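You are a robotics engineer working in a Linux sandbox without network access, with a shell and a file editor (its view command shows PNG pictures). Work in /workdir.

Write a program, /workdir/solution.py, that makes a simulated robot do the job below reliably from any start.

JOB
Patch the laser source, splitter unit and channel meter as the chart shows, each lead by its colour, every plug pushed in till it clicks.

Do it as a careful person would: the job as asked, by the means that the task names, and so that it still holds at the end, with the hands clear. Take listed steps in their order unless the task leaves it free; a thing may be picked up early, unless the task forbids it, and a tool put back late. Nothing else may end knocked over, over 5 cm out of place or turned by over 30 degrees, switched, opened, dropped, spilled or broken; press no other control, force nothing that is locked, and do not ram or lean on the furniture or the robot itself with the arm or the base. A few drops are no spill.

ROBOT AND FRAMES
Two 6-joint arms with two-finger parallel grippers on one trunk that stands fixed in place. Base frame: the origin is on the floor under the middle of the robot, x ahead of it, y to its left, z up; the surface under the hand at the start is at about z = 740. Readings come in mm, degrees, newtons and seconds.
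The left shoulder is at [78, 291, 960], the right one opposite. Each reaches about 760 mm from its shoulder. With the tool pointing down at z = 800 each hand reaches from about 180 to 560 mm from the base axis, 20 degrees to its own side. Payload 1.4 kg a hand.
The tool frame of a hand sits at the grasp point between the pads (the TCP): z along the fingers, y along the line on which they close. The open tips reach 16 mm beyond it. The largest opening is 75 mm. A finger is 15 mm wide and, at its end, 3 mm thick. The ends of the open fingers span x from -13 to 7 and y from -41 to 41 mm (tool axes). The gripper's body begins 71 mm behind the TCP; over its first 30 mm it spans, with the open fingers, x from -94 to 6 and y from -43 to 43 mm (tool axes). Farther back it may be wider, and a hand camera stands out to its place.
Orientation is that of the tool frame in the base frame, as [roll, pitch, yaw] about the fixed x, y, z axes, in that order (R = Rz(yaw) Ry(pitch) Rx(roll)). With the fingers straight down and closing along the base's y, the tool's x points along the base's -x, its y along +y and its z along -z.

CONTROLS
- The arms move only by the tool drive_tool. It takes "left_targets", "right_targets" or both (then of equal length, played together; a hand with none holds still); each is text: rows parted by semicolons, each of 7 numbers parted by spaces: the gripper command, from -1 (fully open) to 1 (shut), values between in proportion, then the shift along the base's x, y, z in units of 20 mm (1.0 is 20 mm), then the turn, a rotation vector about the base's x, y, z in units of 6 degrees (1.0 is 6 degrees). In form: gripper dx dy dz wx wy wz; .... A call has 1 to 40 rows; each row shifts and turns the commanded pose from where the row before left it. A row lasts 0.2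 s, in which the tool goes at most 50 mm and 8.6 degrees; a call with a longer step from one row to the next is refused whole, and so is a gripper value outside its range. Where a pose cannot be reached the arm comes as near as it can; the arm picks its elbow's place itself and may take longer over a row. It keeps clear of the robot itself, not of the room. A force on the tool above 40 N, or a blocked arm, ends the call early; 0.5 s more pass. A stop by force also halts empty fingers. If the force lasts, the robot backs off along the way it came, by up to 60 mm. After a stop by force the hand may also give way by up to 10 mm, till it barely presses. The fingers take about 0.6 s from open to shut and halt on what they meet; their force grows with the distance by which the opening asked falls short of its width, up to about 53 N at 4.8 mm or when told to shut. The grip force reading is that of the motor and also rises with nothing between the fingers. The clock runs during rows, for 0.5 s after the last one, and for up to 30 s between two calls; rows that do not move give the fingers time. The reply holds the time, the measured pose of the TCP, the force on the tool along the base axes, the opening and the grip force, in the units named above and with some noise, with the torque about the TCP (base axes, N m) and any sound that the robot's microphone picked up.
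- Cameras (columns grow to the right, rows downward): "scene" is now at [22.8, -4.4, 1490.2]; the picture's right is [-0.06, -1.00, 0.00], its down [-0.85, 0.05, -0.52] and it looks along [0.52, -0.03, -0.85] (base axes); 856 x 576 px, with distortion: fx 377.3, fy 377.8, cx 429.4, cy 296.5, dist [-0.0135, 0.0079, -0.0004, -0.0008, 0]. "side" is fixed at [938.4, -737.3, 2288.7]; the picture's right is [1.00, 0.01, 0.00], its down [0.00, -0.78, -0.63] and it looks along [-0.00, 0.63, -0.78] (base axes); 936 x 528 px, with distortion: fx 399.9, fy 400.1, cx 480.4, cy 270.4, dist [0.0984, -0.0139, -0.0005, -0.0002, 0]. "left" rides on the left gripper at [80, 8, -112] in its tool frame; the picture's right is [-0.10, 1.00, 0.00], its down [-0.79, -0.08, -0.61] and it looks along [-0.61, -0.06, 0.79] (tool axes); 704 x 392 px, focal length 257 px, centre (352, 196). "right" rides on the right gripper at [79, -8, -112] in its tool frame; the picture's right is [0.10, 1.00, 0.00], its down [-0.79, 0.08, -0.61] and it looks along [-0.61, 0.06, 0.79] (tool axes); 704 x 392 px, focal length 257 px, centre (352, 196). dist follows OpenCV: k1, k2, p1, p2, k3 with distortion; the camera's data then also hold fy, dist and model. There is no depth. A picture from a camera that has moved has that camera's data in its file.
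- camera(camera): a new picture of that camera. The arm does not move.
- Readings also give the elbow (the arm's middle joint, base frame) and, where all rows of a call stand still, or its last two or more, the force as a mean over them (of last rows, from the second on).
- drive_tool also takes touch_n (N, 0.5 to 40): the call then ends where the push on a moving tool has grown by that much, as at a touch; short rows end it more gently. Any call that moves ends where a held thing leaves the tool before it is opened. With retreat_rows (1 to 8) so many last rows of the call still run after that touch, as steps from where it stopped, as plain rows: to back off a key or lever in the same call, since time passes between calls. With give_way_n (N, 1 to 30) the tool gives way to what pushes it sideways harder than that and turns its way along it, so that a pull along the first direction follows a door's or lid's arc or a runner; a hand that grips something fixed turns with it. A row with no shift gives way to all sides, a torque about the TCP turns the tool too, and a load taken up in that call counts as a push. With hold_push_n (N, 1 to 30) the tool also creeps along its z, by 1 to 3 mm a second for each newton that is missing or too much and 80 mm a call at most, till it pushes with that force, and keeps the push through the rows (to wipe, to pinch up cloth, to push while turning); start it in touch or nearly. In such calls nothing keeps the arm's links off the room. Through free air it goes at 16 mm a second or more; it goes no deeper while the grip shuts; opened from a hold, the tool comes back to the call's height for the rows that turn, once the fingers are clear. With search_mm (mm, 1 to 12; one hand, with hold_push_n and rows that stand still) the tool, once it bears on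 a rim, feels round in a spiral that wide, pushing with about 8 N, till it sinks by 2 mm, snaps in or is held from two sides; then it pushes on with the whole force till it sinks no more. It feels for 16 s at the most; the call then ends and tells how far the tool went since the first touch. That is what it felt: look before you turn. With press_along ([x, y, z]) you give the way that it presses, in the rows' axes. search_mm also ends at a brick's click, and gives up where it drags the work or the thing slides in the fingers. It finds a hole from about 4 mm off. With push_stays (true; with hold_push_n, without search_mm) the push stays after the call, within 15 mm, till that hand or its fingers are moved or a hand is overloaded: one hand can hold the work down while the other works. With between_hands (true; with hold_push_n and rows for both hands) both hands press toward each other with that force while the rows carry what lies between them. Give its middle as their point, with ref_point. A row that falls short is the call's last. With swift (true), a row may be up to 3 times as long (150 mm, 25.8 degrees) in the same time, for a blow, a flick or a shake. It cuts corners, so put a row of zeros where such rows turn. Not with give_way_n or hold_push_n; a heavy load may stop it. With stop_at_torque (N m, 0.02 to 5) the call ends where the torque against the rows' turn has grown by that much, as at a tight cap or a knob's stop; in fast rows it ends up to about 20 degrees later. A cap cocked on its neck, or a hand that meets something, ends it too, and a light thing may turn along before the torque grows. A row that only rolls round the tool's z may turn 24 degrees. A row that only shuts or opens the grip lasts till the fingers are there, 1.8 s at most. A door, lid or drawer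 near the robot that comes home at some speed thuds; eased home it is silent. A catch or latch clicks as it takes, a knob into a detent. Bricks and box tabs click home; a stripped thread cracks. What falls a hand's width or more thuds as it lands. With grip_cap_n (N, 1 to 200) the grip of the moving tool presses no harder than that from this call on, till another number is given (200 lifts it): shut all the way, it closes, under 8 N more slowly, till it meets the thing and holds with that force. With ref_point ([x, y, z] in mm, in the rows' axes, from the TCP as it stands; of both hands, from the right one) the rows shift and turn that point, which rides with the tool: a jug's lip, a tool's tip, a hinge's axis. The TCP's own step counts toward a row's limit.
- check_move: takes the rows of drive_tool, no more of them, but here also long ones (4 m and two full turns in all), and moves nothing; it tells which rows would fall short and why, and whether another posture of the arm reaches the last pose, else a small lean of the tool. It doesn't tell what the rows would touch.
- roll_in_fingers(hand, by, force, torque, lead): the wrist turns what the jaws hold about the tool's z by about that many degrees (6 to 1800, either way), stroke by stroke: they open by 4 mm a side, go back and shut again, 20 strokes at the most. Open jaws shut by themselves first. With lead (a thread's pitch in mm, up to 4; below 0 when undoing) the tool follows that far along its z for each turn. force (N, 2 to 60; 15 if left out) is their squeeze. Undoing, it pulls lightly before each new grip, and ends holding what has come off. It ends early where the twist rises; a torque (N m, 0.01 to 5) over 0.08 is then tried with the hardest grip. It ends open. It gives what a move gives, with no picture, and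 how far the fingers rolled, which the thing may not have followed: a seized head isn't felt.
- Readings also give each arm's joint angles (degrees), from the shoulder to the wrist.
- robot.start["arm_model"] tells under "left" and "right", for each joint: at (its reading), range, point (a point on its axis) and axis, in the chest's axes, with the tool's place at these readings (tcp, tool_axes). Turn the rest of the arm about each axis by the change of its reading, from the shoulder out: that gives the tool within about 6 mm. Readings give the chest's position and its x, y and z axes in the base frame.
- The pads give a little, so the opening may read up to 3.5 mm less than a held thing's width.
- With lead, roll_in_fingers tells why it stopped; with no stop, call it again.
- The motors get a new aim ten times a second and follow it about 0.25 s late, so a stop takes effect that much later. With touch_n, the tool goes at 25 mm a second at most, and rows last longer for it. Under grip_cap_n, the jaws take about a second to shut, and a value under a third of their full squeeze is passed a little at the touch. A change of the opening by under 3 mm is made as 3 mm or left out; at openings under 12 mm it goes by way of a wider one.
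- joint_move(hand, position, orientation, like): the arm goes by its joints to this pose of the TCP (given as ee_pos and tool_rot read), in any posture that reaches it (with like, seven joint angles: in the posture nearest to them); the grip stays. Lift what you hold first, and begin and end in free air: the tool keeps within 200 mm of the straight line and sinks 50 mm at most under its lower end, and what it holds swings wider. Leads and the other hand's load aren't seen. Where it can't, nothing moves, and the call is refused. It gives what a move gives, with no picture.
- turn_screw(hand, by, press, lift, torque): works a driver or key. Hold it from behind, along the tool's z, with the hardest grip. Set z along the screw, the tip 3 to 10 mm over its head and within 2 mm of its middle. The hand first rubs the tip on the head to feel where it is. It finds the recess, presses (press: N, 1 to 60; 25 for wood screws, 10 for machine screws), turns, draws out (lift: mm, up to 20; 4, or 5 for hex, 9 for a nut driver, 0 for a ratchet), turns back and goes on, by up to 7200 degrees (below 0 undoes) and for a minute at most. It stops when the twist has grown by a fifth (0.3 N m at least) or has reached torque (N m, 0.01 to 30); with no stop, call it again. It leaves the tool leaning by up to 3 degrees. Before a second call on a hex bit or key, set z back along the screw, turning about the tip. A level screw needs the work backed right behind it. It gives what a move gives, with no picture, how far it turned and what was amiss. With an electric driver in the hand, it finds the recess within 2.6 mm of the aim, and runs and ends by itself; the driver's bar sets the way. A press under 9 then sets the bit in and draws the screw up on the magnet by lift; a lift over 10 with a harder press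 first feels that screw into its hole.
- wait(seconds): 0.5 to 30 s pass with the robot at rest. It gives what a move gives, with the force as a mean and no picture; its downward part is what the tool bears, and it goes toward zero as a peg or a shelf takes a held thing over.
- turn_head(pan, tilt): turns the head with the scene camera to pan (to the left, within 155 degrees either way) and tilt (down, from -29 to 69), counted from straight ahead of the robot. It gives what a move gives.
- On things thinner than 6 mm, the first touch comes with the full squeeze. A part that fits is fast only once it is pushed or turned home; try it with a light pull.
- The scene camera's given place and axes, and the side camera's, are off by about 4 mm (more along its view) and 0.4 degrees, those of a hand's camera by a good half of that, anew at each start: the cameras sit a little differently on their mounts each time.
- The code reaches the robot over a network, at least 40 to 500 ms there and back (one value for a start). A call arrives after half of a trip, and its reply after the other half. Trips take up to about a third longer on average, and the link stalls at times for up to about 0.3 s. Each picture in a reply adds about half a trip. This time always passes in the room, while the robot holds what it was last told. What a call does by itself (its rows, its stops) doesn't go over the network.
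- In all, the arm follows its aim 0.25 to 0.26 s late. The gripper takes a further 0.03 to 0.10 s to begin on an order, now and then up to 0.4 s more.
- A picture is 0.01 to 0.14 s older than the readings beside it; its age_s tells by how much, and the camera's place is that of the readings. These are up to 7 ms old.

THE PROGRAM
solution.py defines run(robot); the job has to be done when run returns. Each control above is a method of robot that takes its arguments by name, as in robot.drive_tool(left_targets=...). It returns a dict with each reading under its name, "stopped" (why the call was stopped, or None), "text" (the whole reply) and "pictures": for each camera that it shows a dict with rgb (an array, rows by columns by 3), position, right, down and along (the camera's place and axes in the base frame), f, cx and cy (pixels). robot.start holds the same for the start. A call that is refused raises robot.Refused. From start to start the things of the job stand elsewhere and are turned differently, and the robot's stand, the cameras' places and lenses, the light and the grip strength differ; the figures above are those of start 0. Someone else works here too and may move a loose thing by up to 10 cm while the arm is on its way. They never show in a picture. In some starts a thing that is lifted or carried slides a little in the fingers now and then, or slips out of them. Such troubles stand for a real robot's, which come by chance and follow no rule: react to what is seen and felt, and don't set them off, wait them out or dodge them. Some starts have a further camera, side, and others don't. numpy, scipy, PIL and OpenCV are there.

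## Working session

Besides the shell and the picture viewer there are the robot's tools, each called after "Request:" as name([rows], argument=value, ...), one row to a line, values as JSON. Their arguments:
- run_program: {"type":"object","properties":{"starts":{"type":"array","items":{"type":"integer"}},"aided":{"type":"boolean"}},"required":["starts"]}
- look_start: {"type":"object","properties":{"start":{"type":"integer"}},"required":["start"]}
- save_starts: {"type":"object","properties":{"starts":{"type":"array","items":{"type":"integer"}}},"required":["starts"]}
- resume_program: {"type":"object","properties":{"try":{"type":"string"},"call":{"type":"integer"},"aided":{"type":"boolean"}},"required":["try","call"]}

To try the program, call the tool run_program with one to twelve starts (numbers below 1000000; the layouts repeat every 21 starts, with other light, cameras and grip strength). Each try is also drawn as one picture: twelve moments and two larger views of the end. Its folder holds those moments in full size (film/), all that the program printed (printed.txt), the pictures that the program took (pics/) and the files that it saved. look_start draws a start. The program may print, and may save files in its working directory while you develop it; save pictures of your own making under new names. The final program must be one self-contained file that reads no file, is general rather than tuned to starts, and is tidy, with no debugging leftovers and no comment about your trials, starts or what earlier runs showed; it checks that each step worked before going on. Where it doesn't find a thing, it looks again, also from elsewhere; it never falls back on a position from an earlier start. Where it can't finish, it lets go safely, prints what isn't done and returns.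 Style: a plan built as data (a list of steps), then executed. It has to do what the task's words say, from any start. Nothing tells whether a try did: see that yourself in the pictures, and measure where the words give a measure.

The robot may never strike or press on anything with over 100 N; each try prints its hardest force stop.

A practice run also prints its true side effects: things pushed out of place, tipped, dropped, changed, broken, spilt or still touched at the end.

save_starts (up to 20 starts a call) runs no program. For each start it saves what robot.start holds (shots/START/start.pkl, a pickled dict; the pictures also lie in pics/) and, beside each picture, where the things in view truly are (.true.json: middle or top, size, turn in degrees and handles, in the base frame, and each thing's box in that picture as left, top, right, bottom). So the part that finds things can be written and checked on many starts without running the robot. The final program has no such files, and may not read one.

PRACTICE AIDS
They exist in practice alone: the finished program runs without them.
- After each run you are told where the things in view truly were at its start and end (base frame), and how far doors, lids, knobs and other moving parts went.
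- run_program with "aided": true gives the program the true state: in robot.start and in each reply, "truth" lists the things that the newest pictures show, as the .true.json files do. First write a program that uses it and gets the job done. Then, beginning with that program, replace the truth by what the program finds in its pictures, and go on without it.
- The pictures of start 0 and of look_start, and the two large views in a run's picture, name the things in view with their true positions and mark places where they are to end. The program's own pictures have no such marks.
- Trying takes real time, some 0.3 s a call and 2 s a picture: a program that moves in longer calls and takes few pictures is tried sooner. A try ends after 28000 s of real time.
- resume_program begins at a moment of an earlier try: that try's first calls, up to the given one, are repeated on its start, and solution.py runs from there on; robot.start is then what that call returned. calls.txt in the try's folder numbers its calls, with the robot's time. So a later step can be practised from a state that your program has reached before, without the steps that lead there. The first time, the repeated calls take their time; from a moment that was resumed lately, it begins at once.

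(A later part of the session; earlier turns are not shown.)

```bash
cd /workdir && cat src/a_geometry.py src/c_hand.py
```

```text
"""Patch the laser source, splitter unit and channel meter as the chart shows.

All work is done in the panel frame: its origin lies on the bench under the mouth of
splitter port 2, x points into the units, y to the left and z up (mm). The arms' readings
are off by millimetres and degrees, so each arm first learns its own errors from pictures
of the ports, and goes on learning from every later picture of them.
"""
import copy
from collections import Counter, namedtuple
from contextlib import suppress
from itertools import product

import cv2
import numpy as np
from scipy.spatial.transform import Rotation

HANDS = ("left", "right")

# The units: the ports along their row, and where the faces lie.
PORTS = {"OUT": 160.0, "IN": 76.0, "1": 38.0, "2": 0.0, "3": -38.0, "4": -76.0,
         "A": -146.0, "B": -184.0, "C": -222.0, "D": -260.0}
PORT_Z = 41.5
MOUTH = (10.8, 9.4)
FRONT_X = 14.2
TOP_Z = 77.5
LABEL_Z = 62.0
EX, EY, EZ = np.eye(3)
PANEL_GUESS = np.array([500.0, 0.0, 740.0])
# Straight edges: a point, the way along, the way across, and whether it gets brighter across.
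EDGES = ([((FRONT_X, y, 73.45), EY, EZ, 1) for y in (57, 19, -19, -57, -165, -203, -241)]
         + [((FRONT_X, y, 6.9), EY, EZ, 1) for y in (76, 57, 19, -19, -57, -76)]
         + [((210.0, y, TOP_Z), EY, EX, 1) for y in (-140, -170, -200)])


class Trouble(Exception):
    """A step did not work; the message says what was seen or felt."""


class Hopeless(Trouble):
    """Trying the step again at once would change nothing."""


# ---------------------------------------------------------------- poses

def turn(axis, degrees):
    return Rotation.from_euler(axis, degrees, degrees=True).as_matrix()


def pose(position=(0, 0, 0), rotation=np.eye(3)):
    matrix = np.eye(4)
    matrix[:3, :3], matrix[:3, 3] = rotation, position
    return matrix


def poses(steps):
    """Poses from rows of a shift (mm) and a rotation vector (degrees)."""
    steps = np.asarray(steps, float)
    flat = steps.reshape(-1, 6)
    out = np.tile(np.eye(4), (len(flat), 1, 1))
    out[:, :3, :3] = Rotation.from_rotvec(flat[:, 3:], degrees=True).as_matrix()
    out[:, :3, 3] = flat[:, :3]
    return out.reshape(steps.shape[:-1] + (4, 4))


def gap(start, end):
    """The shift and the rotation vector from one pose to another, in the outer axes."""
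    rotation = end[..., :3, :3] @ np.swapaxes(start[..., :3, :3], -1, -2)
    vector = Rotation.from_matrix(rotation.reshape(-1, 3, 3)).as_rotvec(degrees=True)
    shift = end[..., :3, 3] - start[..., :3, 3]
    return np.concatenate([shift, vector.reshape(shift.shape)], -1)


def moved(start, step):
    """The pose after a shift and a turn about its own origin, in the outer axes."""
    out = poses(step)
    out[..., :3, 3] += start[:3, 3]
    out[..., :3, :3] = out[..., :3, :3] @ start[:3, :3]
    return out


def place(frame, points):
    return np.asarray(points, float) @ frame[:3, :3].T + frame[:3, 3]


def tool_axes(yaw, tilt):
    """Fingers down, then leant by tilt toward the heading yaw, with the camera behind them."""
    return turn("z", yaw) @ turn("y", -tilt) @ np.diag([-1.0, 1.0, -1.0])


def wrapped(degrees):
    return (degrees + 180.0) % 360.0 - 180.0


class Chain:
    """The joints of one arm as its readings have them."""
    JOINTS = [0, 1, 3, 4, 5, 6]
    MARGINS = np.array([[6, 6, 40, 6, 6, 6], [6] * 6])  # the readings are poor with a nearly straight elbow

    def __init__(self, start, hand):
        model = start["arm_model"][hand]
        chest = pose(start["chest position"], np.transpose(start["chest axes"]))
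        self.at = np.array(model["at"])[self.JOINTS]
        self.low, self.high = np.array(model["range"])[self.JOINTS].T
        self.points = place(chest, np.array(model["point"])[self.JOINTS])
        axes = np.array(model["axis"])[self.JOINTS] @ chest[:3, :3].T
        self.axes = axes / np.linalg.norm(axes, axis=1, keepdims=True)
        self.cross = np.array([np.cross(np.eye(3), axis) for axis in self.axes])
        rotation = Rotation.from_matrix(np.transpose(model["tool_axes"])).as_matrix()
        self.tool = chest @ pose(model["tcp"], rotation)

    def forward(self, joints):
        angle = np.radians(joints - self.at)[..., None, None]
        rotation = np.eye(3) + np.sin(angle) * self.cross + (1 - np.cos(angle)) * (self.cross @ self.cross)
        links = np.zeros(rotation.shape[:-2] + (4, 4))
        links[..., :3, :3], links[..., 3, 3] = rotation, 1.0
        links[..., :3, 3] = self.points - (rotation @ self.points[..., None])[..., 0]
        out = self.tool
        for joint in range(5, -1, -1):
            out = links[..., joint, :, :] @ out
        return out

    def jacobian(self, joints):
        """How the tool shifts and turns for a degree of each joint (6 x 6)."""
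        tools = self.forward(joints + np.vstack([np.zeros(6), 0.01 * np.eye(6)]))
        return gap(tools[0], tools[1:]).T / 0.01

    def inverse(self, target, guess, margins=MARGINS):
        """The joints, clear of their stops, that bring the tool nearest to the target, and by how much it misses."""
        joints, weight = np.array(guess, float), np.array([1, 1, 1, 3, 3, 3.0])
        low, high = self.low + margins[0], self.high - margins[1]
        for _ in range(25):
            miss = gap(self.forward(joints), target) * weight
            slope = self.jacobian(joints) * weight[:, None]
            pull = slope.T @ miss
            slope[:, ((joints <= low) & (pull < 0)) | ((joints >= high) & (pull > 0))] = 0
            step = np.linalg.solve(slope.T @ slope + 0.02 * np.eye(6), slope.T @ miss)
            if np.abs(step).max() < 0.001:
                break
            joints = np.clip(joints + step / max(1.0, np.abs(step).max() / 25), low, high)
        return joints, np.abs(miss).max()


# ---------------------------------------------------------------- pictures

class View:
    """A hand camera's picture with the camera's pose in the panel frame."""

    def __init__(self, picture, camera, joints=None):
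        self.rgb = np.asarray(picture["rgb"], np.float32)
        self.grey = cv2.cvtColor(self.rgb, cv2.COLOR_RGB2GRAY)
        self.focal = picture["f"]
        self.centre = np.array([picture["cx"], picture["cy"]]) - 0.5
        self.camera, self.joints = camera, joints
        self.tool = self.tints = self.hidden = None
        self.placed = False

    def without_pixels(self):
        bare = copy.copy(self)
        bare.rgb = bare.grey = bare.tints = bare.hidden = None
        return bare

    def project(self, points, camera=None):
        camera = self.camera if camera is None else camera
        local = (np.asarray(points, float) - camera[..., None, :3, 3]) @ camera[..., :3, :3]
        return local[..., :2] / np.maximum(local[..., 2:], 1.0) * self.focal + self.centre

    def pixel(self, point):
        return self.project([point])[0]

    def rays(self, pixels):
        flat = (np.asarray(pixels, float) - self.centre) / self.focal
        return np.concatenate([flat, np.ones_like(flat[..., :1])], -1) @ self.camera[:3, :3].T

    def at_height(self, pixels, height):
        rays = self.rays(pixels)
        return self.camera[:3, 3] + rays * (height - self.camera[2, 3]) / np.minimum(rays[..., 2:], -1e-3)

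    def holds(self, pixels, margin=2):
        size = np.array(self.grey.shape[::-1])
        return np.all((pixels >= margin) & (pixels <= size - 1 - margin), axis=-1)

    def shows(self, pixels):
        """Which of these pixels lie in the picture and are not hidden by the hand itself."""
        held = self.holds(pixels)
        columns, rows = np.moveaxis(np.round(pixels).astype(int) * held[..., None], -1, 0)
        return held & ~self.hidden[rows, columns]

    def sample(self, image, pixels):
        pixels = pixels.astype(np.float32)
        return cv2.remap(image, pixels[..., 0], pixels[..., 1], cv2.INTER_CUBIC)

    def flatten(self, image, middle, right, down, size, step):
        """A flat piece of the world as seen straight on, and the pixels that it came from."""
        columns, rows = ((np.arange(n) - (n - 1) / 2) * step for n in size)
        points = np.asarray(middle, float) + columns[None, :, None] * right + rows[:, None, None] * down
        pixels = self.project(points)
        return self.sample(image, pixels), pixels


def picture_pose(picture):
    axes = np.transpose([picture[name] for name in ("right", "down", "along")])
    return pose(picture["position"], Rotation.from_matrix(axes).as_matrix())


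def vertex(before, peak, after):
    """Where the top of a parabola through three neighbouring values lies."""
    return 0.5 * (before - after) / min(before - 2 * peak + after, -1e-9)


def port_point(name):
    return np.array([0.0, PORTS[name], PORT_Z])


# ---------------------------------------------------------------- a hand

FINGERTIP = np.array([4.6, 39.4, 15.0])
OPEN = 75.0
SHUT = 0.0
STIFFNESS = np.radians([80.0, 80.0, 80.0, 10.0, 10.0, 10.0])  # N m for a degree of each joint
UNITS = ([[(FRONT_X, -285, -50), (212, 200, TOP_Z)]]
         + [[(0, y - 9, PORT_Z - 8), (20, y + 9, PORT_Z + 8)] for y in PORTS.values()])
# The front edge of the plate that carries the arms (x, lowest z, highest z; base frame), and the hand as balls.
PLATE = (155.0, 795.0, 860.0)
HAND_BALLS = np.array([(0, 0, -10, 35), (86, 0, -120, 30), (40, 0, -124, 20), (0, 0, -124, 20), (-90, 35, -70, 20),
                       (-90, -35, -70, 20), (-45, 0, -100, 42), (-45, 0, -170, 45), (-45, 0, -240, 50)], float)


def corners(xs, ys, zs):
    return np.array([(x, y, z) for x in xs for y in ys for z in zs], float)


def finger_parts(gape):
    """The two fingers and the rack that carries them, as convex parts in the tool frame."""
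    finger = np.vstack([corners((-11, 6), (gape / 2, gape / 2 + 3), (16,)),
                        corners((-42, 6), (gape / 2, gape / 2 + 27), (-55,))])
    return [finger, finger * [1, -1, 1], corners((-100, 6), (-45, 45), (-55, -82))]


def hand_points(gape):
    """Points all over the hand, its wrist and its camera, in the tool frame."""
    parts = finger_parts(gape) + [corners((-74, -16), (-29, 29), (-82, -200)),
                                  corners((-85, -5), (-40, 40), (-200, -260)),
                                  corners((-16, 72), (-12, 12), (-119, -128)),
                                  corners((72, 100), (-30, 30), (-105, -135))]
    shares = np.array(list(product(np.linspace(0, 1, 13), repeat=3)))
    shares = shares[((shares == 0) | (shares == 1)).any(1)]
    weights = np.array([np.prod(np.where(corner, shares, 1 - shares), axis=1) for corner in product((0, 1), repeat=3)])
    return np.vstack([weights.T @ part for part in parts])


def up_the_pads(tool):
    """The steepest way along the pads' faces, scaled to gain a millimetre of height."""
    way = EZ - tool[2, 1] * tool[:3, 1]
    return way / way[2]


def fingertip_pixel(view, light, point):
    """Where the dark tip of a finger ends in a picture with a pale ground."""
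    column, row = np.round(view.pixel(point)).astype(int)
    window = light[row - 14:row + 20, column - 16:column + 17]
    dark, pale = np.percentile(window[-6:], 20), np.median(window[:4])
    cover = np.clip((0.85 * pale + 0.15 * dark - window) / max(0.7 * (pale - dark), 1.0), 0, 1)
    count, parts = cv2.connectedComponents((cover > 0.5).astype(np.uint8))
    if count < 2 or pale < dark + 30 or not parts[-3:].any():
        return None
    finger = parts == 1 + np.argmax(np.bincount(parts[-3:].ravel())[1:])
    cover *= cv2.dilate(finger.astype(np.uint8), np.ones((3, 3)))
    rows = np.arange(len(cover))
    end = np.interp(10, np.cumsum(cover.sum(1)), rows + 0.5)
    widths = (np.clip(end - rows + 1.5, 0, 1)[:, None] * cover).sum(0)
    return np.array([column - 16 + widths @ np.arange(len(widths)) / widths.sum(), row - 14 + end])


class Link:
    """The robot, with its newest readings and the clicks heard so far."""

    def __init__(self, robot):
        self.robot = robot
        self.readings = dict(robot.start)
        self.clicks = 0

    def call(self, control, **arguments):
        try:
            reply = getattr(self.robot, control)(**arguments)
        except self.robot.Refused as refusal:
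            raise Trouble(f"{control} was refused ({refusal})") from refusal
        self.readings.update(reply)
        self.clicks += any(line.startswith("heard") and ("snap" in line or "click" in line)
                           for line in reply.get("text", "").splitlines())
        return reply


class Hand:
    """One arm with its gripper and camera. Poses are true ones, in the panel frame."""

    def __init__(self, link, name, panel):
        self.link, self.name, self.panel = link, name, panel
        self.side = 1 if name == "left" else -1
        self.chain = Chain(link.robot.start, name)
        self.mount = np.linalg.inv(self.read_pose()) @ picture_pose(link.robot.start["pictures"][name])
        self.calibration = Calibration(self.chain, self.mount, PANEL_GUESS)
        self.aim = self.joints()
        self.trim = np.eye(4)
        self.gape = OPEN
        self.white = None

    def read(self, what):
        return self.link.readings[f"{self.name}_{what}"]

    def read_pose(self):
        return pose(self.read("ee_pos"), turn("xyz", self.read("tool_rot")))

    def joints(self):
        return self.chain.inverse(self.read_pose(), np.array(self.read("joint angles"))[Chain.JOINTS], (0, 0))[0]

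    def tool(self):
        """The tool's pose by the readings, trimmed by the last picture taken near here."""
        return self.trim @ self.calibration.tool(self.joints())

    def look(self, loaded=False):
        """A new picture, placed by the panel's marks where it shows enough of them."""
        picture = self.link.call("camera", camera=self.name)["pictures"][self.name]
        joints = self.joints()
        camera, covariance = self.calibration.expect(joints)
        view = View(picture, camera, joints)
        sightings = self.panel.locate(view, covariance * (16 if loaded else 1)) if self.calibration.views else None
        view.placed = sightings is not None
        if view.placed and not loaded:
            self.calibration.learn(view, sightings)
            self.trim = view.camera @ np.linalg.inv(self.calibration.camera(joints)[0])
        elif not view.placed:
            view.camera = self.trim @ camera
        view.tool = view.camera @ np.linalg.inv(self.calibration.seat())
        if self.white is not None:
            view.tints = tints(view.rgb, self.white)
        parts = [place(view.tool, part) for part in finger_parts(self.read("opening"))]
        view.hidden = cv2.dilate(draw_parts(view, parts, view.grey.shape), np.ones((9, 9))) > 0
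        return view

    def solve(self, tool):
        """The joints' readings for a true pose, or None if it is out of reach."""
        way = tool[:3, 3] - self.calibration.shoulder_place()
        swing = -self.side * np.degrees(np.arctan2(way[1], way[0]))
        roll = wrapped(swing + self.side * np.degrees(np.arctan2(-tool[0, 1], tool[1, 1])))
        guess = np.clip([swing, 30, 100, 45, 90, roll], self.chain.low, self.chain.high)
        joints, miss = self.calibration.joints_for(tool, guess)
        x, _, z = place(self.chain.forward(joints), HAND_BALLS[:, :3]).T
        clear = np.hypot(np.maximum(x - PLATE[0], 0), z - np.clip(z, *PLATE[1:])) > HAND_BALLS[:, 3]
        return joints if miss < 1 and clear.all() else None

    def drive(self, route, speed=30.0, rest=0):
        """Command these joints one after another, at so many mm a row, then stand still for some rows."""
        track = [self.aim]
        for joints in route:
            tools = self.chain.forward(np.linspace(track[-1], joints, 7))
            shift, swing = np.linalg.norm(gap(tools[:-1], tools[1:]).reshape(6, 2, 3), axis=2).max(0)
            count = int(6 * max(shift / speed, swing / 7.0)) + 1
            track += list(np.linspace(track[-1], joints, count + 1)[1:])
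        track += track[-1:] * rest
        tools = self.chain.forward(np.array(track))
        steps = gap(tools[:-1], tools[1:]) / [20, 20, 20, 6, 6, 6]
        for first in range(0, len(steps), 40):
            rows = ";".join(" ".join(f"{value:.4f}" for value in (1 - 2 * self.gape / OPEN, *step))
                            for step in steps[first:first + 40])
            reply = self.link.call("drive_tool", **{f"{self.name}_targets": rows})
            self.aim = track[min(first + 40, len(steps))]
            short = [key for key in reply if "out of reach" in key]
            LOG('   drive', [reply[key] for key in short]) if short else None
            if reply["stopped"] or short:
                self.aim = self.joints()
                raise Trouble(f"the {self.name} arm stopped: {reply['stopped'] or short[0]}")

    def straight(self, start, end, speed):
        """Joints from start to end that keep the TCP on a straight line."""
        first, last = self.chain.forward(np.array([start, end]))[:, :3, 3]
        count = int(np.linalg.norm(last - first) / (0.9 * speed)) + 1
        route = np.linspace(start, end, count + 1)[1:]
        spots = np.linspace(first, last, count + 1)[1:]
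        return [self.chain.inverse(pose(spot, self.chain.forward(joints)[:3, :3]), joints)[0]
                for joints, spot in zip(route, spots)]

    def go(self, *tools, speed=35.0):
        """Along straight lines through these poses."""
        route = [self.aim]
        for tool in tools:
            joints = self.solve(tool)
            if joints is None:
                raise Trouble(f"the {self.name} hand cannot reach a pose on its way")
            route += self.straight(route[-1], joints, speed)
        self.trim = np.eye(4)
        self.drive(route[1:], speed)

    def rise(self, height, speed=25.0):
        """Up to this height, or as near to that as the arm gets. A leaning hand first slides out along its pads."""
        here, tool = self.tool(), self.chain.forward(self.aim)
        if here[2, 3] > height - 5:
            return
        slide = np.clip(min(height, 60) - here[2, 3], 0, 45) * up_the_pads(here)
        route = [self.aim]
        for shift in (slide, slide * [1, 1, 0] + (height - here[2, 3]) * EZ):
            route += self.straight(route[-1], self.chain.inverse(pose(shift) @ tool, route[-1])[0], speed)
        try:
            self.drive(route[1:], speed)
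        except Trouble:
            if self.tool()[2, 3] < min(height - 15, TOP_Z + 15) or self.gape == SHUT and self.read("opening") < 2:
                raise

    def joint_step(self, step):
        """The change of the joints that shifts and turns the tool by this small step."""
        return np.linalg.solve(self.calibration.jacobian(self.joints()), step)

    def nudge(self, step, speed=3.0):
        self.drive([self.aim + self.joint_step(step)], speed)

    def settle(self, tool, tolerance=1.0):
        """Work off what the joints' friction leaves between the tool and this pose."""
        for _ in range(4):
            step = gap(self.tool(), tool)
            if np.abs(step).max() < tolerance:
                break
            self.nudge(0.7 * step, speed=6.0)

    def lag(self):
        """How far the tool stands above the place that it was told."""
        return np.diff(self.chain.forward(np.array([self.aim, self.joints()]))[:, 2, 3])[0]

    def touch_down(self, distance):
        """Sink till something under the hand bears it lightly, which should be after this distance."""
        free = self.lag()
        for step in (distance + 3, 3, 3, 3, 3):
            self.nudge([0, 0, -step, 0, 0, 0], speed=4.0)
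            if self.lag() > free + 3:
                return
        raise Trouble(f"the {self.name} hand does not feel the bench")

    def bent(self, joints, force, point):
        """These joints, overdriven by as much as they give when the hand presses with this force at this point."""
        load = np.concatenate([np.degrees(force), np.cross(point - self.calibration.tool(joints)[:3, 3], force)])
        return joints + self.calibration.jacobian(joints).T @ load / 1000 / STIFFNESS

    def set_gape(self, gape):
        self.gape = gape
        self.drive([], rest=4)

    def release(self):
        if self.gape == SHUT:
            self.set_gape(self.read("opening") + 11)

    def park(self):
        """Up, then back to the arm's own side."""
        self.rise(150)
        home = pose((230, self.side * 390, 990), tool_axes(0, 0))
        joints = self.chain.inverse(home, [-25, 0, 100, 80, 90, -25])[0]
        if np.abs(joints - self.aim).max() > 2:
            self.trim = np.eye(4)
            self.drive(self.straight(self.aim, joints, 40.0), 40.0)

    def pose_to_see(self, camera, target, row=90):
        """The tool's pose that puts the camera here and the target on this row of its picture."""
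        way = np.subtract(target, camera)
        seat = self.calibration.seat()
        ray = seat[:3, :3] @ [0, (row - 196) / 257, 1]
        tilt = np.degrees(np.arctan2(np.hypot(*way[:2]), -way[2]) - np.arctan2(-ray[0], ray[2]))
        axes = tool_axes(np.degrees(np.arctan2(way[1], way[0])), tilt)
        return pose(camera - axes @ seat[:3, 3], axes)
```

```bash
cd /workdir && cat src/d_bench.py src/e_grip.py
```

```text
# ---------------------------------------------------------------- learning an arm's errors

# Places of the TCP (y toward the arm's own side, from the middle of its stretch), yaw and tilt.
CALIBRATION_POSES = [((-130, 70, 140), 0, 38), ((-90, 140, 110), 0, 35), ((-70, 60, 75), 0, 35),
                     ((-90, 0, 110), 0, 35), ((-150, 60, 110), -40, 25), ((-150, 10, 110), 40, 25),
                     ((-200, 50, 130), 0, 20)]


def find_panel(hand, guess):
    """Look along the bench until the row of ports shows, and take a first fix from it."""
    for x, y, z in ((-160, 60, 170), (-160, 180, 170), (-160, -60, 170), (-120, 120, 150), (-200, 0, 200)):
        hand.calibration = Calibration(hand.chain, hand.mount, guess)
        tool = pose((x, hand.side * y - 0.5 * guess[1], z), tool_axes(0, 38))
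        if hand.solve(tool) is None:
            continue
        hand.go(tool)
        view = hand.look()
        sightings = find_port_row(view)
        if sightings:
            kept = fit_camera(view, sightings, *hand.calibration.expect(view.joints))
            if len(kept) >= 14:
                hand.calibration.learn(view, kept, rounds=4)
                return
    raise Trouble(f"the {hand.name} camera does not find the row of ports")


def learn_fingertips(hand, views):
    """Tie the camera's seat to the open fingers, whose tips show in all its pictures."""
    lights = [view.rgb.max(2) for view in views]
    lights += [np.max(lights, axis=0)] * 3
    view = views[0].without_pixels()
    view.camera = hand.calibration.seat()
    sightings = []
    for point in (FINGERTIP, FINGERTIP * [1, -1, 1]):
        pixels = [pixel for pixel in (fingertip_pixel(view, light, point) for light in lights) if pixel is not None]
        if not pixels:
            raise Trouble(f"the {hand.name} camera does not show the fingertips")
        sightings += point_sightings(point, np.median(pixels, axis=0), 0.7)
    hand.calibration.finger_sightings = (view, np.array(sightings))
    hand.calibration.refit(2)


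def calibrate(hand, guess):
    """Learn an arm's errors, its camera's colour cast and the look of the labels."""
    find_panel(hand, guess)
    middle = np.clip(hand.calibration.shoulder_place()[1] - hand.side * 270, -220, 100)
    views = []
    for (x, y, z), yaw, tilt in CALIBRATION_POSES:
        tool = pose((x, middle + hand.side * y, z), tool_axes(hand.side * yaw, tilt))
        if hand.solve(tool) is not None:
            hand.go(tool)
            views.append(hand.look())
            hand.calibration.refit(1)
    views = [view for view in views if view.placed]
    if len(views) < 4:
        raise Trouble(f"the {hand.name} camera shows the ports from too few places")
    learn_fingertips(hand, views)
    for view in views:
        view.camera, covariance = hand.calibration.expect(view.joints)
        if hand.panel.locate(view, covariance) is not None:
            hand.panel.collect_labels(view)
    hand.panel.settle_labels()
    bench = np.vstack([view.rgb[10:60, 200:500].reshape(-1, 3) for view in views])
    hand.white = np.median(bench, axis=0)


# ---------------------------------------------------------------- the chart

def read_chart(view):
    """The colour of each port, from the ten lines that leave the chart's row of ports."""
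    face, pixels = view.flatten(view.rgb, (340, -50, 140), -EY, -turn("y", 25) @ EZ, (640, 220), 1.0)
    face = cv2.blur(face, (1, 5))
    paper = cv2.medianBlur(np.clip(face, 1, 255).astype(np.uint8), 15).astype(np.float32) + 1
    stripes = tints(100 * face / paper, np.ones(3))
    strongest = np.max(list(stripes.values()), axis=0) * view.holds(pixels)
    peaks = (strongest > 14) & (strongest == cv2.dilate(strongest, np.ones((1, 15))))
    names = np.array(list(stripes))[np.argmax(list(stripes.values()), axis=0)]
    readings = Counter()
    for row_names, row_peaks in zip(names, peaks):
        columns = np.nonzero(row_peaks)[0]
        for first in range(len(columns) - len(PORTS) + 1):
            lines = columns[first:first + len(PORTS)]
            gaps = np.diff(lines) / np.median(np.diff(lines))
            spaced = np.all(gaps[[0, 5]] > 1.4) and np.all(np.abs(np.delete(gaps, [0, 5]) - 1) < 0.25)
            if spaced and set(Counter(row_names[lines]).values()) == {2}:
                readings[tuple(map(str, row_names[lines]))] += 1
    for colours, votes in readings.most_common(1):
        if votes >= 4 and votes > 0.7 * sum(readings.values()):
            return dict(zip(PORTS, colours))
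    return None


# ---------------------------------------------------------------- the bench

class Bench:
    """What lies on the bench, as last seen: the loose plugs, and a map of the leads' colours."""
    CORNER = np.array([-400.0, -700.0])
    SHAPE = (520, 1400)
    UNSEEN, BARE = -1, 0
    NUMBERS = {colour: number for number, colour in enumerate(HUES, 1)}

    def __init__(self, panel):
        self.panel = panel
        self.sighted = {colour: [] for colour in HUES}
        self.map = np.full(self.SHAPE, self.UNSEEN, np.int8)
        cells = np.moveaxis(np.indices(self.SHAPE), 0, -1) + self.CORNER
        self.points = np.dstack([cells, np.full(self.SHAPE, 2.0)])

    def boxes(self):
        """What stands up from the bench: the units, their ports and the plugs in them."""
        return UNITS + [port_point(name) + [(-52, -6, -8), (0, 6, 5)] for name in self.panel.filled]

    def overhang_at(self, points):
        """How deep these points lie under the leads that come down from the ports."""
        depths = [np.minimum(26 - np.abs(points[..., 1] - PORTS[name]), points[..., 0] + 140) for name in self.panel.filled]
        return np.clip(np.max(depths, axis=0, initial=0), 0, 15)

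    def update(self, view):
        """Take in the leads and the loose plugs that this view shows, and give those plugs."""
        pixels = view.project(self.points).astype(np.float32)
        marks = np.zeros(view.grey.shape, np.int16)
        for colour, number in self.NUMBERS.items():
            marks[coloured(view, colour)] = number
        marks[view.hidden] = self.UNSEEN
        seen = cv2.remap(marks, pixels[..., 0], pixels[..., 1], cv2.INTER_NEAREST, borderValue=self.UNSEEN)
        near = np.linalg.norm(self.points - view.camera[:3, 3], axis=-1) < min(480, 2.2 * view.camera[2, 3])
        fresh = near & (seen != self.UNSEEN)
        self.map[fresh] = seen[fresh]
        found = {colour: lying_plugs(view, colour, self.boxes()) for colour in HUES}
        for colour, plugs in found.items():
            self.sighted[colour] = plugs + [old for old in self.sighted[colour] if not self.gone(colour, old)
                                            and all(apart(old, plug) > 30 for plug in plugs)]
        return found

    def gone(self, colour, plug):
        marks = self.marks_at(place(plug, corners(np.arange(-40, 1), np.arange(-14, 15), (0,))))
        return np.mean(marks == self.UNSEEN) < 0.2 and np.mean(marks == self.NUMBERS[colour]) < 0.05

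    def count_loose(self, colour):
        return 2 - list(self.panel.filled.values()).count(colour)

    def loose(self, colour):
        return self.sighted[colour][:self.count_loose(colour)]

    def forget(self, colour, plug):
        self.sighted[colour] = [other for other in self.sighted[colour] if apart(other, plug) > 30]

    def cells(self, points):
        cells = np.clip(np.round(points[..., :2] - self.CORNER).astype(int), 0, np.array(self.SHAPE) - 1)
        return cells[..., 0], cells[..., 1]

    def marks_at(self, points):
        return self.map[self.cells(points)]

    def foreign_at(self, colour, points):
        marks = self.marks_at(points)
        return (marks > self.BARE) & (marks != self.NUMBERS[colour])

    def clearance_at(self, colour, points):
        """How far these points lie from other leads, from this one's other plug and from what has not been seen."""
        free = (self.map == self.BARE) | (self.map == self.NUMBERS[colour])
        for plug in self.loose(colour):
            free[self.cells(place(plug, corners(np.arange(-70, 1), (-5, 5), (0,))))] = False
        return cv2.distanceTransform(free.astype(np.uint8), cv2.DIST_L2, 5)[self.cells(points)]


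# ---------------------------------------------------------------- ways to take a plug

# The hand's tilt along the plug, its turn off the plug's heading (the pads turn the plug as they shut),
# its lean to the side, and the place along the plug.
Grip = namedtuple("Grip", "tilt skew lean along")
BODY, BOOT = -22.5, -41.0
PAD = np.array([-2.0, 0.0, 8.0])
PLUGGING_GRIPS = [Grip(tilt, skew, 0, BODY) for tilt, skew in product((35, 30, 40, 25), (0, -12, 12, -24, 24))]
MOVING_GRIPS = ([Grip(tilt, skew, 0, along) for tilt, skew, along
                 in product((20, 5), (0, -20, 20, 180, 160, -160), (BODY, -14, BOOT))]
                + [Grip(3, skew, lean, along) for skew, lean, along
                   in product((0, 180), (-10, 10, -17, 17), (BODY, -14, BOOT))]
                + [Grip(3, skew, lean, BOOT) for skew, lean in product((0, 180), (-24, 24, -31, 31))])
# A plug on its narrow side is taken by its round boot, and laid down with the hand leaning the other way.
ROLLING_GRIPS = [grip for grip in MOVING_GRIPS if abs(grip.lean) > 20]
ROLL = 70.0
TRAVEL_Z = 130.0
HOVER_Z = 105.0
CARRY_Z = 100.0
LEAD_LENGTH = 400.0
LEAD_SPAN = 385.0  # seen from above, with one end in a port
TOW_Z = 150.0
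TOW_SPAN = 360.0


def grip_gape(grip):
    return round((15 if grip.along == BOOT else 20) - abs(grip.lean) / 8 + 18 * abs(np.sin(np.radians(grip.skew))))


HAND_POINTS = {gape: hand_points(gape) for gape in {grip_gape(grip) for grip in PLUGGING_GRIPS + MOVING_GRIPS}}


def grip_frame(plug, grip):
    """The frame on the plug's axis, midway between the pads."""
    middle = place(plug, [grip.along, 0, 0]) * [1, 1, 0] + LYING_Z * EZ
    return pose(middle, turn("z", heading(plug) + grip.skew) @ turn("x", grip.lean))


def fingertip_height(tool, gape):
    return place(tool, np.vstack(finger_parts(gape)[:2]))[:, 2].min()


def grip_pose(plug, grip):
    """The tool's pose with the open fingers on the bench on both sides of the plug."""
    frame, axes = grip_frame(plug, grip), tool_axes(0, grip.tilt)
    tool = frame @ pose(-axes @ PAD * EX, axes)
    tool[:3, 3] -= frame[:3, 2] * fingertip_height(tool, grip_gape(grip)) / frame[2, 2]
    return tool


def hover_pose(hand, plug, grip):
    """A pose over the plug, turned as for this grip, from which the camera looks down on it and under the ports."""
    x, y, _ = place(plug, PLUG_MIDDLE)
    frame = pose((min(x, -35) if UNITS[0][0][1] < y < UNITS[0][1][1] else x, y, 0), turn("z", heading(plug) + grip.skew))
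    for height, tilt in product((HOVER_Z, HOVER_Z - 10), (8, 20, grip.tilt)):
        tool = frame @ pose((-1.5 * (tilt - 8), 0, height), tool_axes(0, tilt))
        if hand.solve(tool) is not None:
            return tool
    return None


def raised(tool, height):
    """A pose on the way down to this one: the way runs along the pads, and straight down at its end."""
    return pose(min(height, 5) * EZ + max(height - 5, 0) * up_the_pads(tool)) @ tool


def held_pose(plug, tool, grip):
    """Where the plug will lie in the tool frame once the pads have turned it."""
    lying = np.linalg.inv(tool) @ plug
    ahead = tool[:3, :3].T @ turn("z", heading(plug)) @ EX * [1, 0, 1]
    ahead, side = ahead / np.linalg.norm(ahead), np.sign(lying[1, 1]) * EY
    middle = place(lying, [grip.along, 0, 0]) * [1, 0, 1]
    return pose(middle, np.transpose([ahead, side, np.cross(ahead, side)])) @ pose(-grip.along * EX)


def plain_hold(tilt):
    """The plug in the tool frame after a square grip at this tilt."""
    plug, grip = pose(LYING_Z * EZ), Grip(tilt, 0, 0, BODY)
    return held_pose(plug, grip_pose(plug, grip), grip)


def port_hold(tilt):
    """The plug in the tool frame after a grip off the bench, with the pads' middle on its axis."""
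    axes = tool_axes(0, tilt)
    return np.linalg.inv(pose(BODY * EX - axes @ PAD, axes))


def at_port(port, held, x, height=0.0):
    """The tool's pose with the held plug in line with a port and its nose at x."""
    return pose(port_point(port) + [x, 0, height]) @ np.linalg.inv(held)


def reaches_port(hand, port, held):
    """Whether the hand can bring the held plug to the port, with some bend left in the elbow to push."""
    return all(hand.solve(at_port(port, held, *spot)) is not None for spot in ((16, 0), (-14, 0), (-14, 45)))


def reaches_down(hand, tool):
    return all(hand.solve(raised(tool, height)) is not None for height in (-8, 55))


def has_room(bench, tool, gape, margin):
    """Whether the hand gets down to this pose clear of the units and the plugs in them."""
    for height in (0, 5, 17, 30, 43, 55):
        points = place(raised(tool, height), HAND_POINTS[gape])
        near = (points[:, 0] > -52 - margin) & (points[:, 2] < TOP_Z + margin)
        if inside(points[near], bench.boxes(), margin).any():
            return False
    return True


def wall_bound(bench, plug, margin):
    """Whether the plug lies so near the units that no upright hand has room to take it."""
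    grips = [Grip(tilt, skew, 0, BODY) for tilt, skew in ((30, 0), (5, 0), (35, -24), (35, 24))]
    return not any(has_room(bench, grip_pose(plug, grip), grip_gape(grip), margin) for grip in grips)


def dragged(plug, end, span=LEAD_SPAN):
    """Where a loose plug comes to lie when its lead's other end is carried to this point."""
    boot = place(plug, BOOT_END)
    way = (boot - end) * [1, 1, 0]
    excess = np.linalg.norm(way) - span
    if excess <= 0:
        return plug
    swing = wrapped(np.degrees(np.arctan2(way[1], way[0])) - heading(plug)) * (1 - np.exp(-excess / 50))
    return pose(boot - way * excess / np.linalg.norm(way), turn("z", heading(plug) + swing)) @ pose(-BOOT_END)


def likeness(grip, failed):
    """What it costs a grip to be like one that has failed."""
    return 4.5 * max(1 - abs(grip.along - failed.along) / 15, 0) + 2 * (grip.skew == failed.skew) + (grip == failed)


def grip_cost(bench, colour, plug, grip, margin):
    """How awkward a grip is, mostly for other leads under the fingers; endless if the hand has no room."""
    gape = grip_gape(grip)
    if not has_room(bench, grip_pose(plug, grip), gape, margin):
        return np.inf
    # A lead that hangs above the plug shows, and so is mapped, farther ahead than it is.
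    under = corners(np.arange(-11, 26), np.arange(-gape / 2 - 4, gape / 2 + 4.1), (0,))
    foreign = bench.foreign_at(colour, place(grip_frame(plug, grip), under)) @ np.where(under[:, 0] < 12, 1, 0.3)
    skew = abs(np.sin(np.radians(grip.skew)))
    unusual = abs(grip.lean) / 10 + abs(grip.tilt - 34) / 15 + (grip.along != BODY) + (grip.along == BOOT)
    return foreign / 10 + 5 * skew + unusual
```

```bash
cd /workdir && cat src/f_work.py
```

```text
# ---------------------------------------------------------------- taking, laying down and plugging in

RIM_X = -1.6
SEATED_X = 8.75
HELD_SPREADS = (0.2, 0.5, 3, 1, 8, 1)
IN_PORT_SPREADS = (6, 0.7, 0.7, 1, 1.5, 1.5)
LOOSE_GAPE = 22.0
FLAT_WIDTHS = (9.6, 10.8)  # as the opening reads across a plug's wide way


def find_near(bench, hand, colour, plug):
    """Look down, and give the pose of the plug that was seen here, or None if it has been moved away."""
    view = hand.look()
    others = [other for other in bench.loose(colour) if apart(other, plug) > 30]
    found = [seen for seen in bench.update(view)[colour] if all(apart(seen, other) > 25 for other in others)]
    found.sort(key=lambda seen: apart(seen, plug))
    if found and apart(found[0], plug) < 30:
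        return found[0]
    fitted, share = fit_plug(view, colour, plug, LYING_SPREADS, (10, 6, 3, 2))
    LOG('  find_near', [round(apart(f, plug)) for f in found], share, apart(fitted, plug))
    bench.forget(colour, plug)
    if share > 0.45 or found:
        plug = fitted if share > 0.45 else found[0]
        bench.forget(colour, plug)
        bench.sighted[colour].insert(0, plug)
        return plug
    return None


def straddle(hand, colour, plug, grip):
    """Set the open fingers on the bench on both sides of the plug.

    Give the plug's pose, the tool's, and how high the fingers stand: one of them may be on a lead.
    """
    hand.gape = grip_gape(grip)
    hand.go(raised(grip_pose(plug, grip), 55))
    hand.go(raised(grip_pose(plug, grip), 28), speed=20.0)
    plug, share = fit_lying(hand.look(), colour, plug, (2.5, 5, 1, 3, 3, 8), (14, 8, 3, 2))
    LOG('  low', share, plug[:3, 3])
    if share < 0.4:
        raise Trouble(f"the {colour} plug is not under the fingers")
    for _ in range(3):
        for height in (13, 5) if grip.lean else (13,):
            hand.settle(raised(grip_pose(plug, grip), height), 1.2)
        hand.touch_down(height)
        view = hand.look()
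        plug, share = fit_lying(view, colour, plug, (1.3, 4, 0.8, 2, 2, 6), (8, 4, 2, 2))
        miss = grip_frame(plug, grip)[:3, :3].T @ gap(grip_pose(plug, grip), view.tool)[:3]
        LOG('  touch', 'share', share, 'miss', miss, plug[:3, 3], view.placed, TRUTH(colour, plug))
        if share < 0.4 or miss[2] > (3 if grip.along == BOOT else 6):
            break
        if -3.5 < miss[0] < 2.5 and abs(miss[1]) < 4.5:
            return plug, view.tool, miss[2]
        hand.nudge([*(25 * up_the_pads(view.tool)), 0, 0, 0], speed=10.0)
    raise Trouble(f"the fingers do not come down beside the {colour} plug")


def square_up(hand, colour, plug, tool, grip):
    """Let the pads turn a plug that lies askew between them, open again, and give its pose and the tool's."""
    hand.set_gape(SHUT)
    hand.set_gape(grip_gape(grip))
    view = hand.look()
    turned = view.tool @ held_pose(plug, tool, grip)
    plug, share = fit_plug(view, colour, turned, (3, 3, 0.3, 2, 2, 10), (12, 8, 4, 2, 2))
    LOG('  squared', share, gap(turned, plug), TRUTH(colour, plug))
    if share < 0.4:
        raise Trouble(f"the {colour} plug has left the fingers")
    return plug, view.tool


def shut_on(hand, colour, least, most):
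    hand.set_gape(SHUT)
    width = hand.read("opening")
    LOG('  opening', width)
    if not least < width < most:
        raise Trouble(f"the grip on the {colour} plug is {width:.1f} mm wide")
    return width


class Hold:
    """A plug in the fingers: its pose in the tool frame, how it first showed there, and the leans for laying it down."""

    def __init__(self, hand, colour, held, leans=(0.0,)):
        self.hand, self.colour, self.pose, self.leans = hand, colour, held, leans
        self.first_sight = None

    def resting(self, plug, lean):
        """The tool's pose that lays the plug down here."""
        tool = plug @ pose(rotation=turn("x", lean)) @ np.linalg.inv(self.pose)
        return pose(max(-fingertip_height(tool, 6), 0) * EZ) @ tool

    def check(self):
        """Look at the plug, and follow it if it has slid a little since the first look."""
        view = self.hand.look()
        plug, share = fit_plug(view, self.colour, view.tool @ self.pose, HELD_SPREADS, (10, 6, 3, 2))
        sight = gap(np.eye(4), np.linalg.inv(view.tool @ self.pose) @ plug)
        LOG('  hold', round(share, 2), sight[[1, 2, 4]], self.hand.read("opening"), TRUTH(self.colour, view.tool @ self.pose))
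        self.first_sight = np.clip(sight, -1, 1) if self.first_sight is None else self.first_sight
        rise, pitch = (sight - self.first_sight)[[2, 4]]
        if self.hand.read("opening") < 2 or share < 0.3 or abs(rise) > 5 or abs(pitch) > 14:
            raise Trouble(f"the {self.colour} plug has slipped in the fingers")
        if abs(rise) > 1.3:
            self.pose = self.pose @ pose(rise * EZ, turn("y", pitch if abs(pitch) > 5 else 0))

    def slide(self, distance):
        """Move the pose along the camera's line of sight, which a picture tells only roughly."""
        sight = self.pose[:3, 3] - self.hand.calibration.seat()[:3, 3]
        self.pose = pose(sight / (sight @ self.pose[:3, 0]) * distance) @ self.pose

    def nose(self, port):
        """Where the nose stands from the port's mouth, by the readings."""
        return (self.hand.tool() @ self.pose)[:3, 3] - port_point(port)

    def nose_seen(self, port):
        """The same by a picture, which holds under load too."""
        view = self.hand.look(loaded=True)
        if not view.placed:
            raise Trouble(f"the marks round port {port} do not show")
        return (view.tool @ self.pose)[:3, 3] - port_point(port)


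def lay_down(hold, plug, lean, height):
    """Carry the plug at this height to its place, and let go of it on the bench."""
    hand, tool = hold.hand, hold.resting(plug, lean)
    hand.go(pose(height * EZ) @ tool, speed=20.0)
    hand.go(pose(12 * EZ) @ tool, speed=15.0)
    hand.touch_down(12)
    hand.nudge([0, 0, 3, 0, 0, 0])
    LOG('  laid', TRUTH(hold.colour, plug))
    hand.release()


def approach(hold, port, height):
    """Creep up to the port till the nose is just within its mouth, or on its rim."""
    hand = hold.hand

    def step_to(x):
        hand.nudge(gap(hand.tool(), at_port(port, hold.pose, x, height)) * [1, 0.5, 0.5, 0.5, 0.5, 0.5])

    step_to(-8.5)
    for x in (-6, -4.5, -4, -4):
        step_to(x)
        hand.look()
        if x > -5 and np.abs(hold.nose(port) - height * EZ)[1:].max() < 0.8:
            break
    LOG('   near', hold.nose(port))
    for x in (-2.7, -1.3, 0):
        step_to(x)


def enter(hold, port):
    """Bring the nose into the port's mouth: there it yields to a growing push, which on the rim it does not."""
    hand, heights = hold.hand, [0.2, 0.2, 1.9, -1.5, 0.2]
    for _ in range(7):
        hand.settle(at_port(port, hold.pose, -12), 1.5)
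        hold.check()
        approach(hold, port, heights[0])
        base, noses = hand.aim, []
        for force in (3.0, 8.5):
            hand.drive([hand.bent(base, force * EX, port_point(port))], speed=6.0)
            noses.append(hold.nose_seen(port))
        first, second = noses
        LOG('  enter', heights[0], first, second, TRUTH(hold.colour, pose(port_point(port))))
        hand.drive([base], speed=10.0)
        in_line = np.abs(second - first)[1:].max() < 1.5 and np.abs(second[1:]).max() < 5
        if in_line and second[0] > max(first[0] + 0.6, -1):
            return
        hand.go(at_port(port, hold.pose, -14), speed=5.0)
        if in_line and hold.nose(port)[0] > max(second[0] - 3, -5):
            LOG('  stuck', hold.nose(port))
            return
        if abs(second[0] - RIM_X) > 1 and (in_line or second[0] < RIM_X):
            hold.slide(np.clip(RIM_X - second[0], -6, 6))
        elif np.abs(first - heights[0] * EZ)[1:].max() < 1.1:
            heights.pop(0)
        if not heights:
            break
    raise Trouble(f"the {hold.colour} plug does not find the mouth of port {port}")


def press_home(hold, port, forces):
    """Push in ever firmer strokes till the latch clicks, then once more; tell whether it clicked."""
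    hand, clicks = hold.hand, hold.hand.link.clicks
    base = hand.solve(at_port(port, hold.pose, SEATED_X + 1))
    if base is None:
        return False

    def stroke(force):
        try:
            hand.drive([hand.bent(base, force * EX, port_point(port)), base], speed=18.0)
        except Trouble as trouble:
            LOG('   ', str(trouble)[:150])
        LOG('  stroke', force, hold.nose(port), hand.link.clicks - clicks, TRUTH(hold.colour, pose(port_point(port))))

    for force in forces:
        stroke(force)
        if hand.link.clicks > clicks:
            stroke(force + 4)
            return True
        if hand.read("opening") < 2 or hold.nose(port)[0] > SEATED_X + 6:
            break
    return False


def depth_in_port(view, colour, port):
    """How deep a plug of this colour sits in the port, or None if none shows there."""
    fits = [fit_plug(view, colour, pose(port_point(port) + x * EX), IN_PORT_SPREADS, (4, 3, 2), front=-14)
            for x in (SEATED_X, 3)]
    plug, share = max(fits, key=lambda fit: fit[1])
    LOG('  depth', port, round(share, 2), plug[:3, 3] - port_point(port), view.placed, TRUTH(colour, pose(port_point(port))))
    return plug[0, 3] if share > 0.55 else None


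def mouth_shows(view, port):
    point = port_point(port)
    blur = 0.2 + 0.8 * np.linalg.norm(point - view.camera[:3, 3]) / view.focal
    return match_patch(view, point, mouth_template(PATCH_STEP, blur), 3, 0.8) is not None


def take_in_port(hand, colour, port, depth, tilt):
    """Grip a plug that sits in a port."""
    held = port_hold(tilt)
    hand.gape = LOOSE_GAPE
    hand.go(at_port(port, held, depth - 10, 50))
    hand.go(at_port(port, held, depth - 3, 18), speed=15.0)
    for x, height in ((depth - 2, 0), (depth, 0)):
        hand.look()
        hand.settle(at_port(port, held, x, height), 1.2)
    plug = np.linalg.inv(hand.look().tool) @ pose(port_point(port) + depth * EX)
    LOG('  regrip', gap(held, plug))
    shut_on(hand, colour, 8.5, 11.8)
    held[[0, 2], 3] = plug[[0, 2], 3]
    return Hold(hand, colour, held)
```

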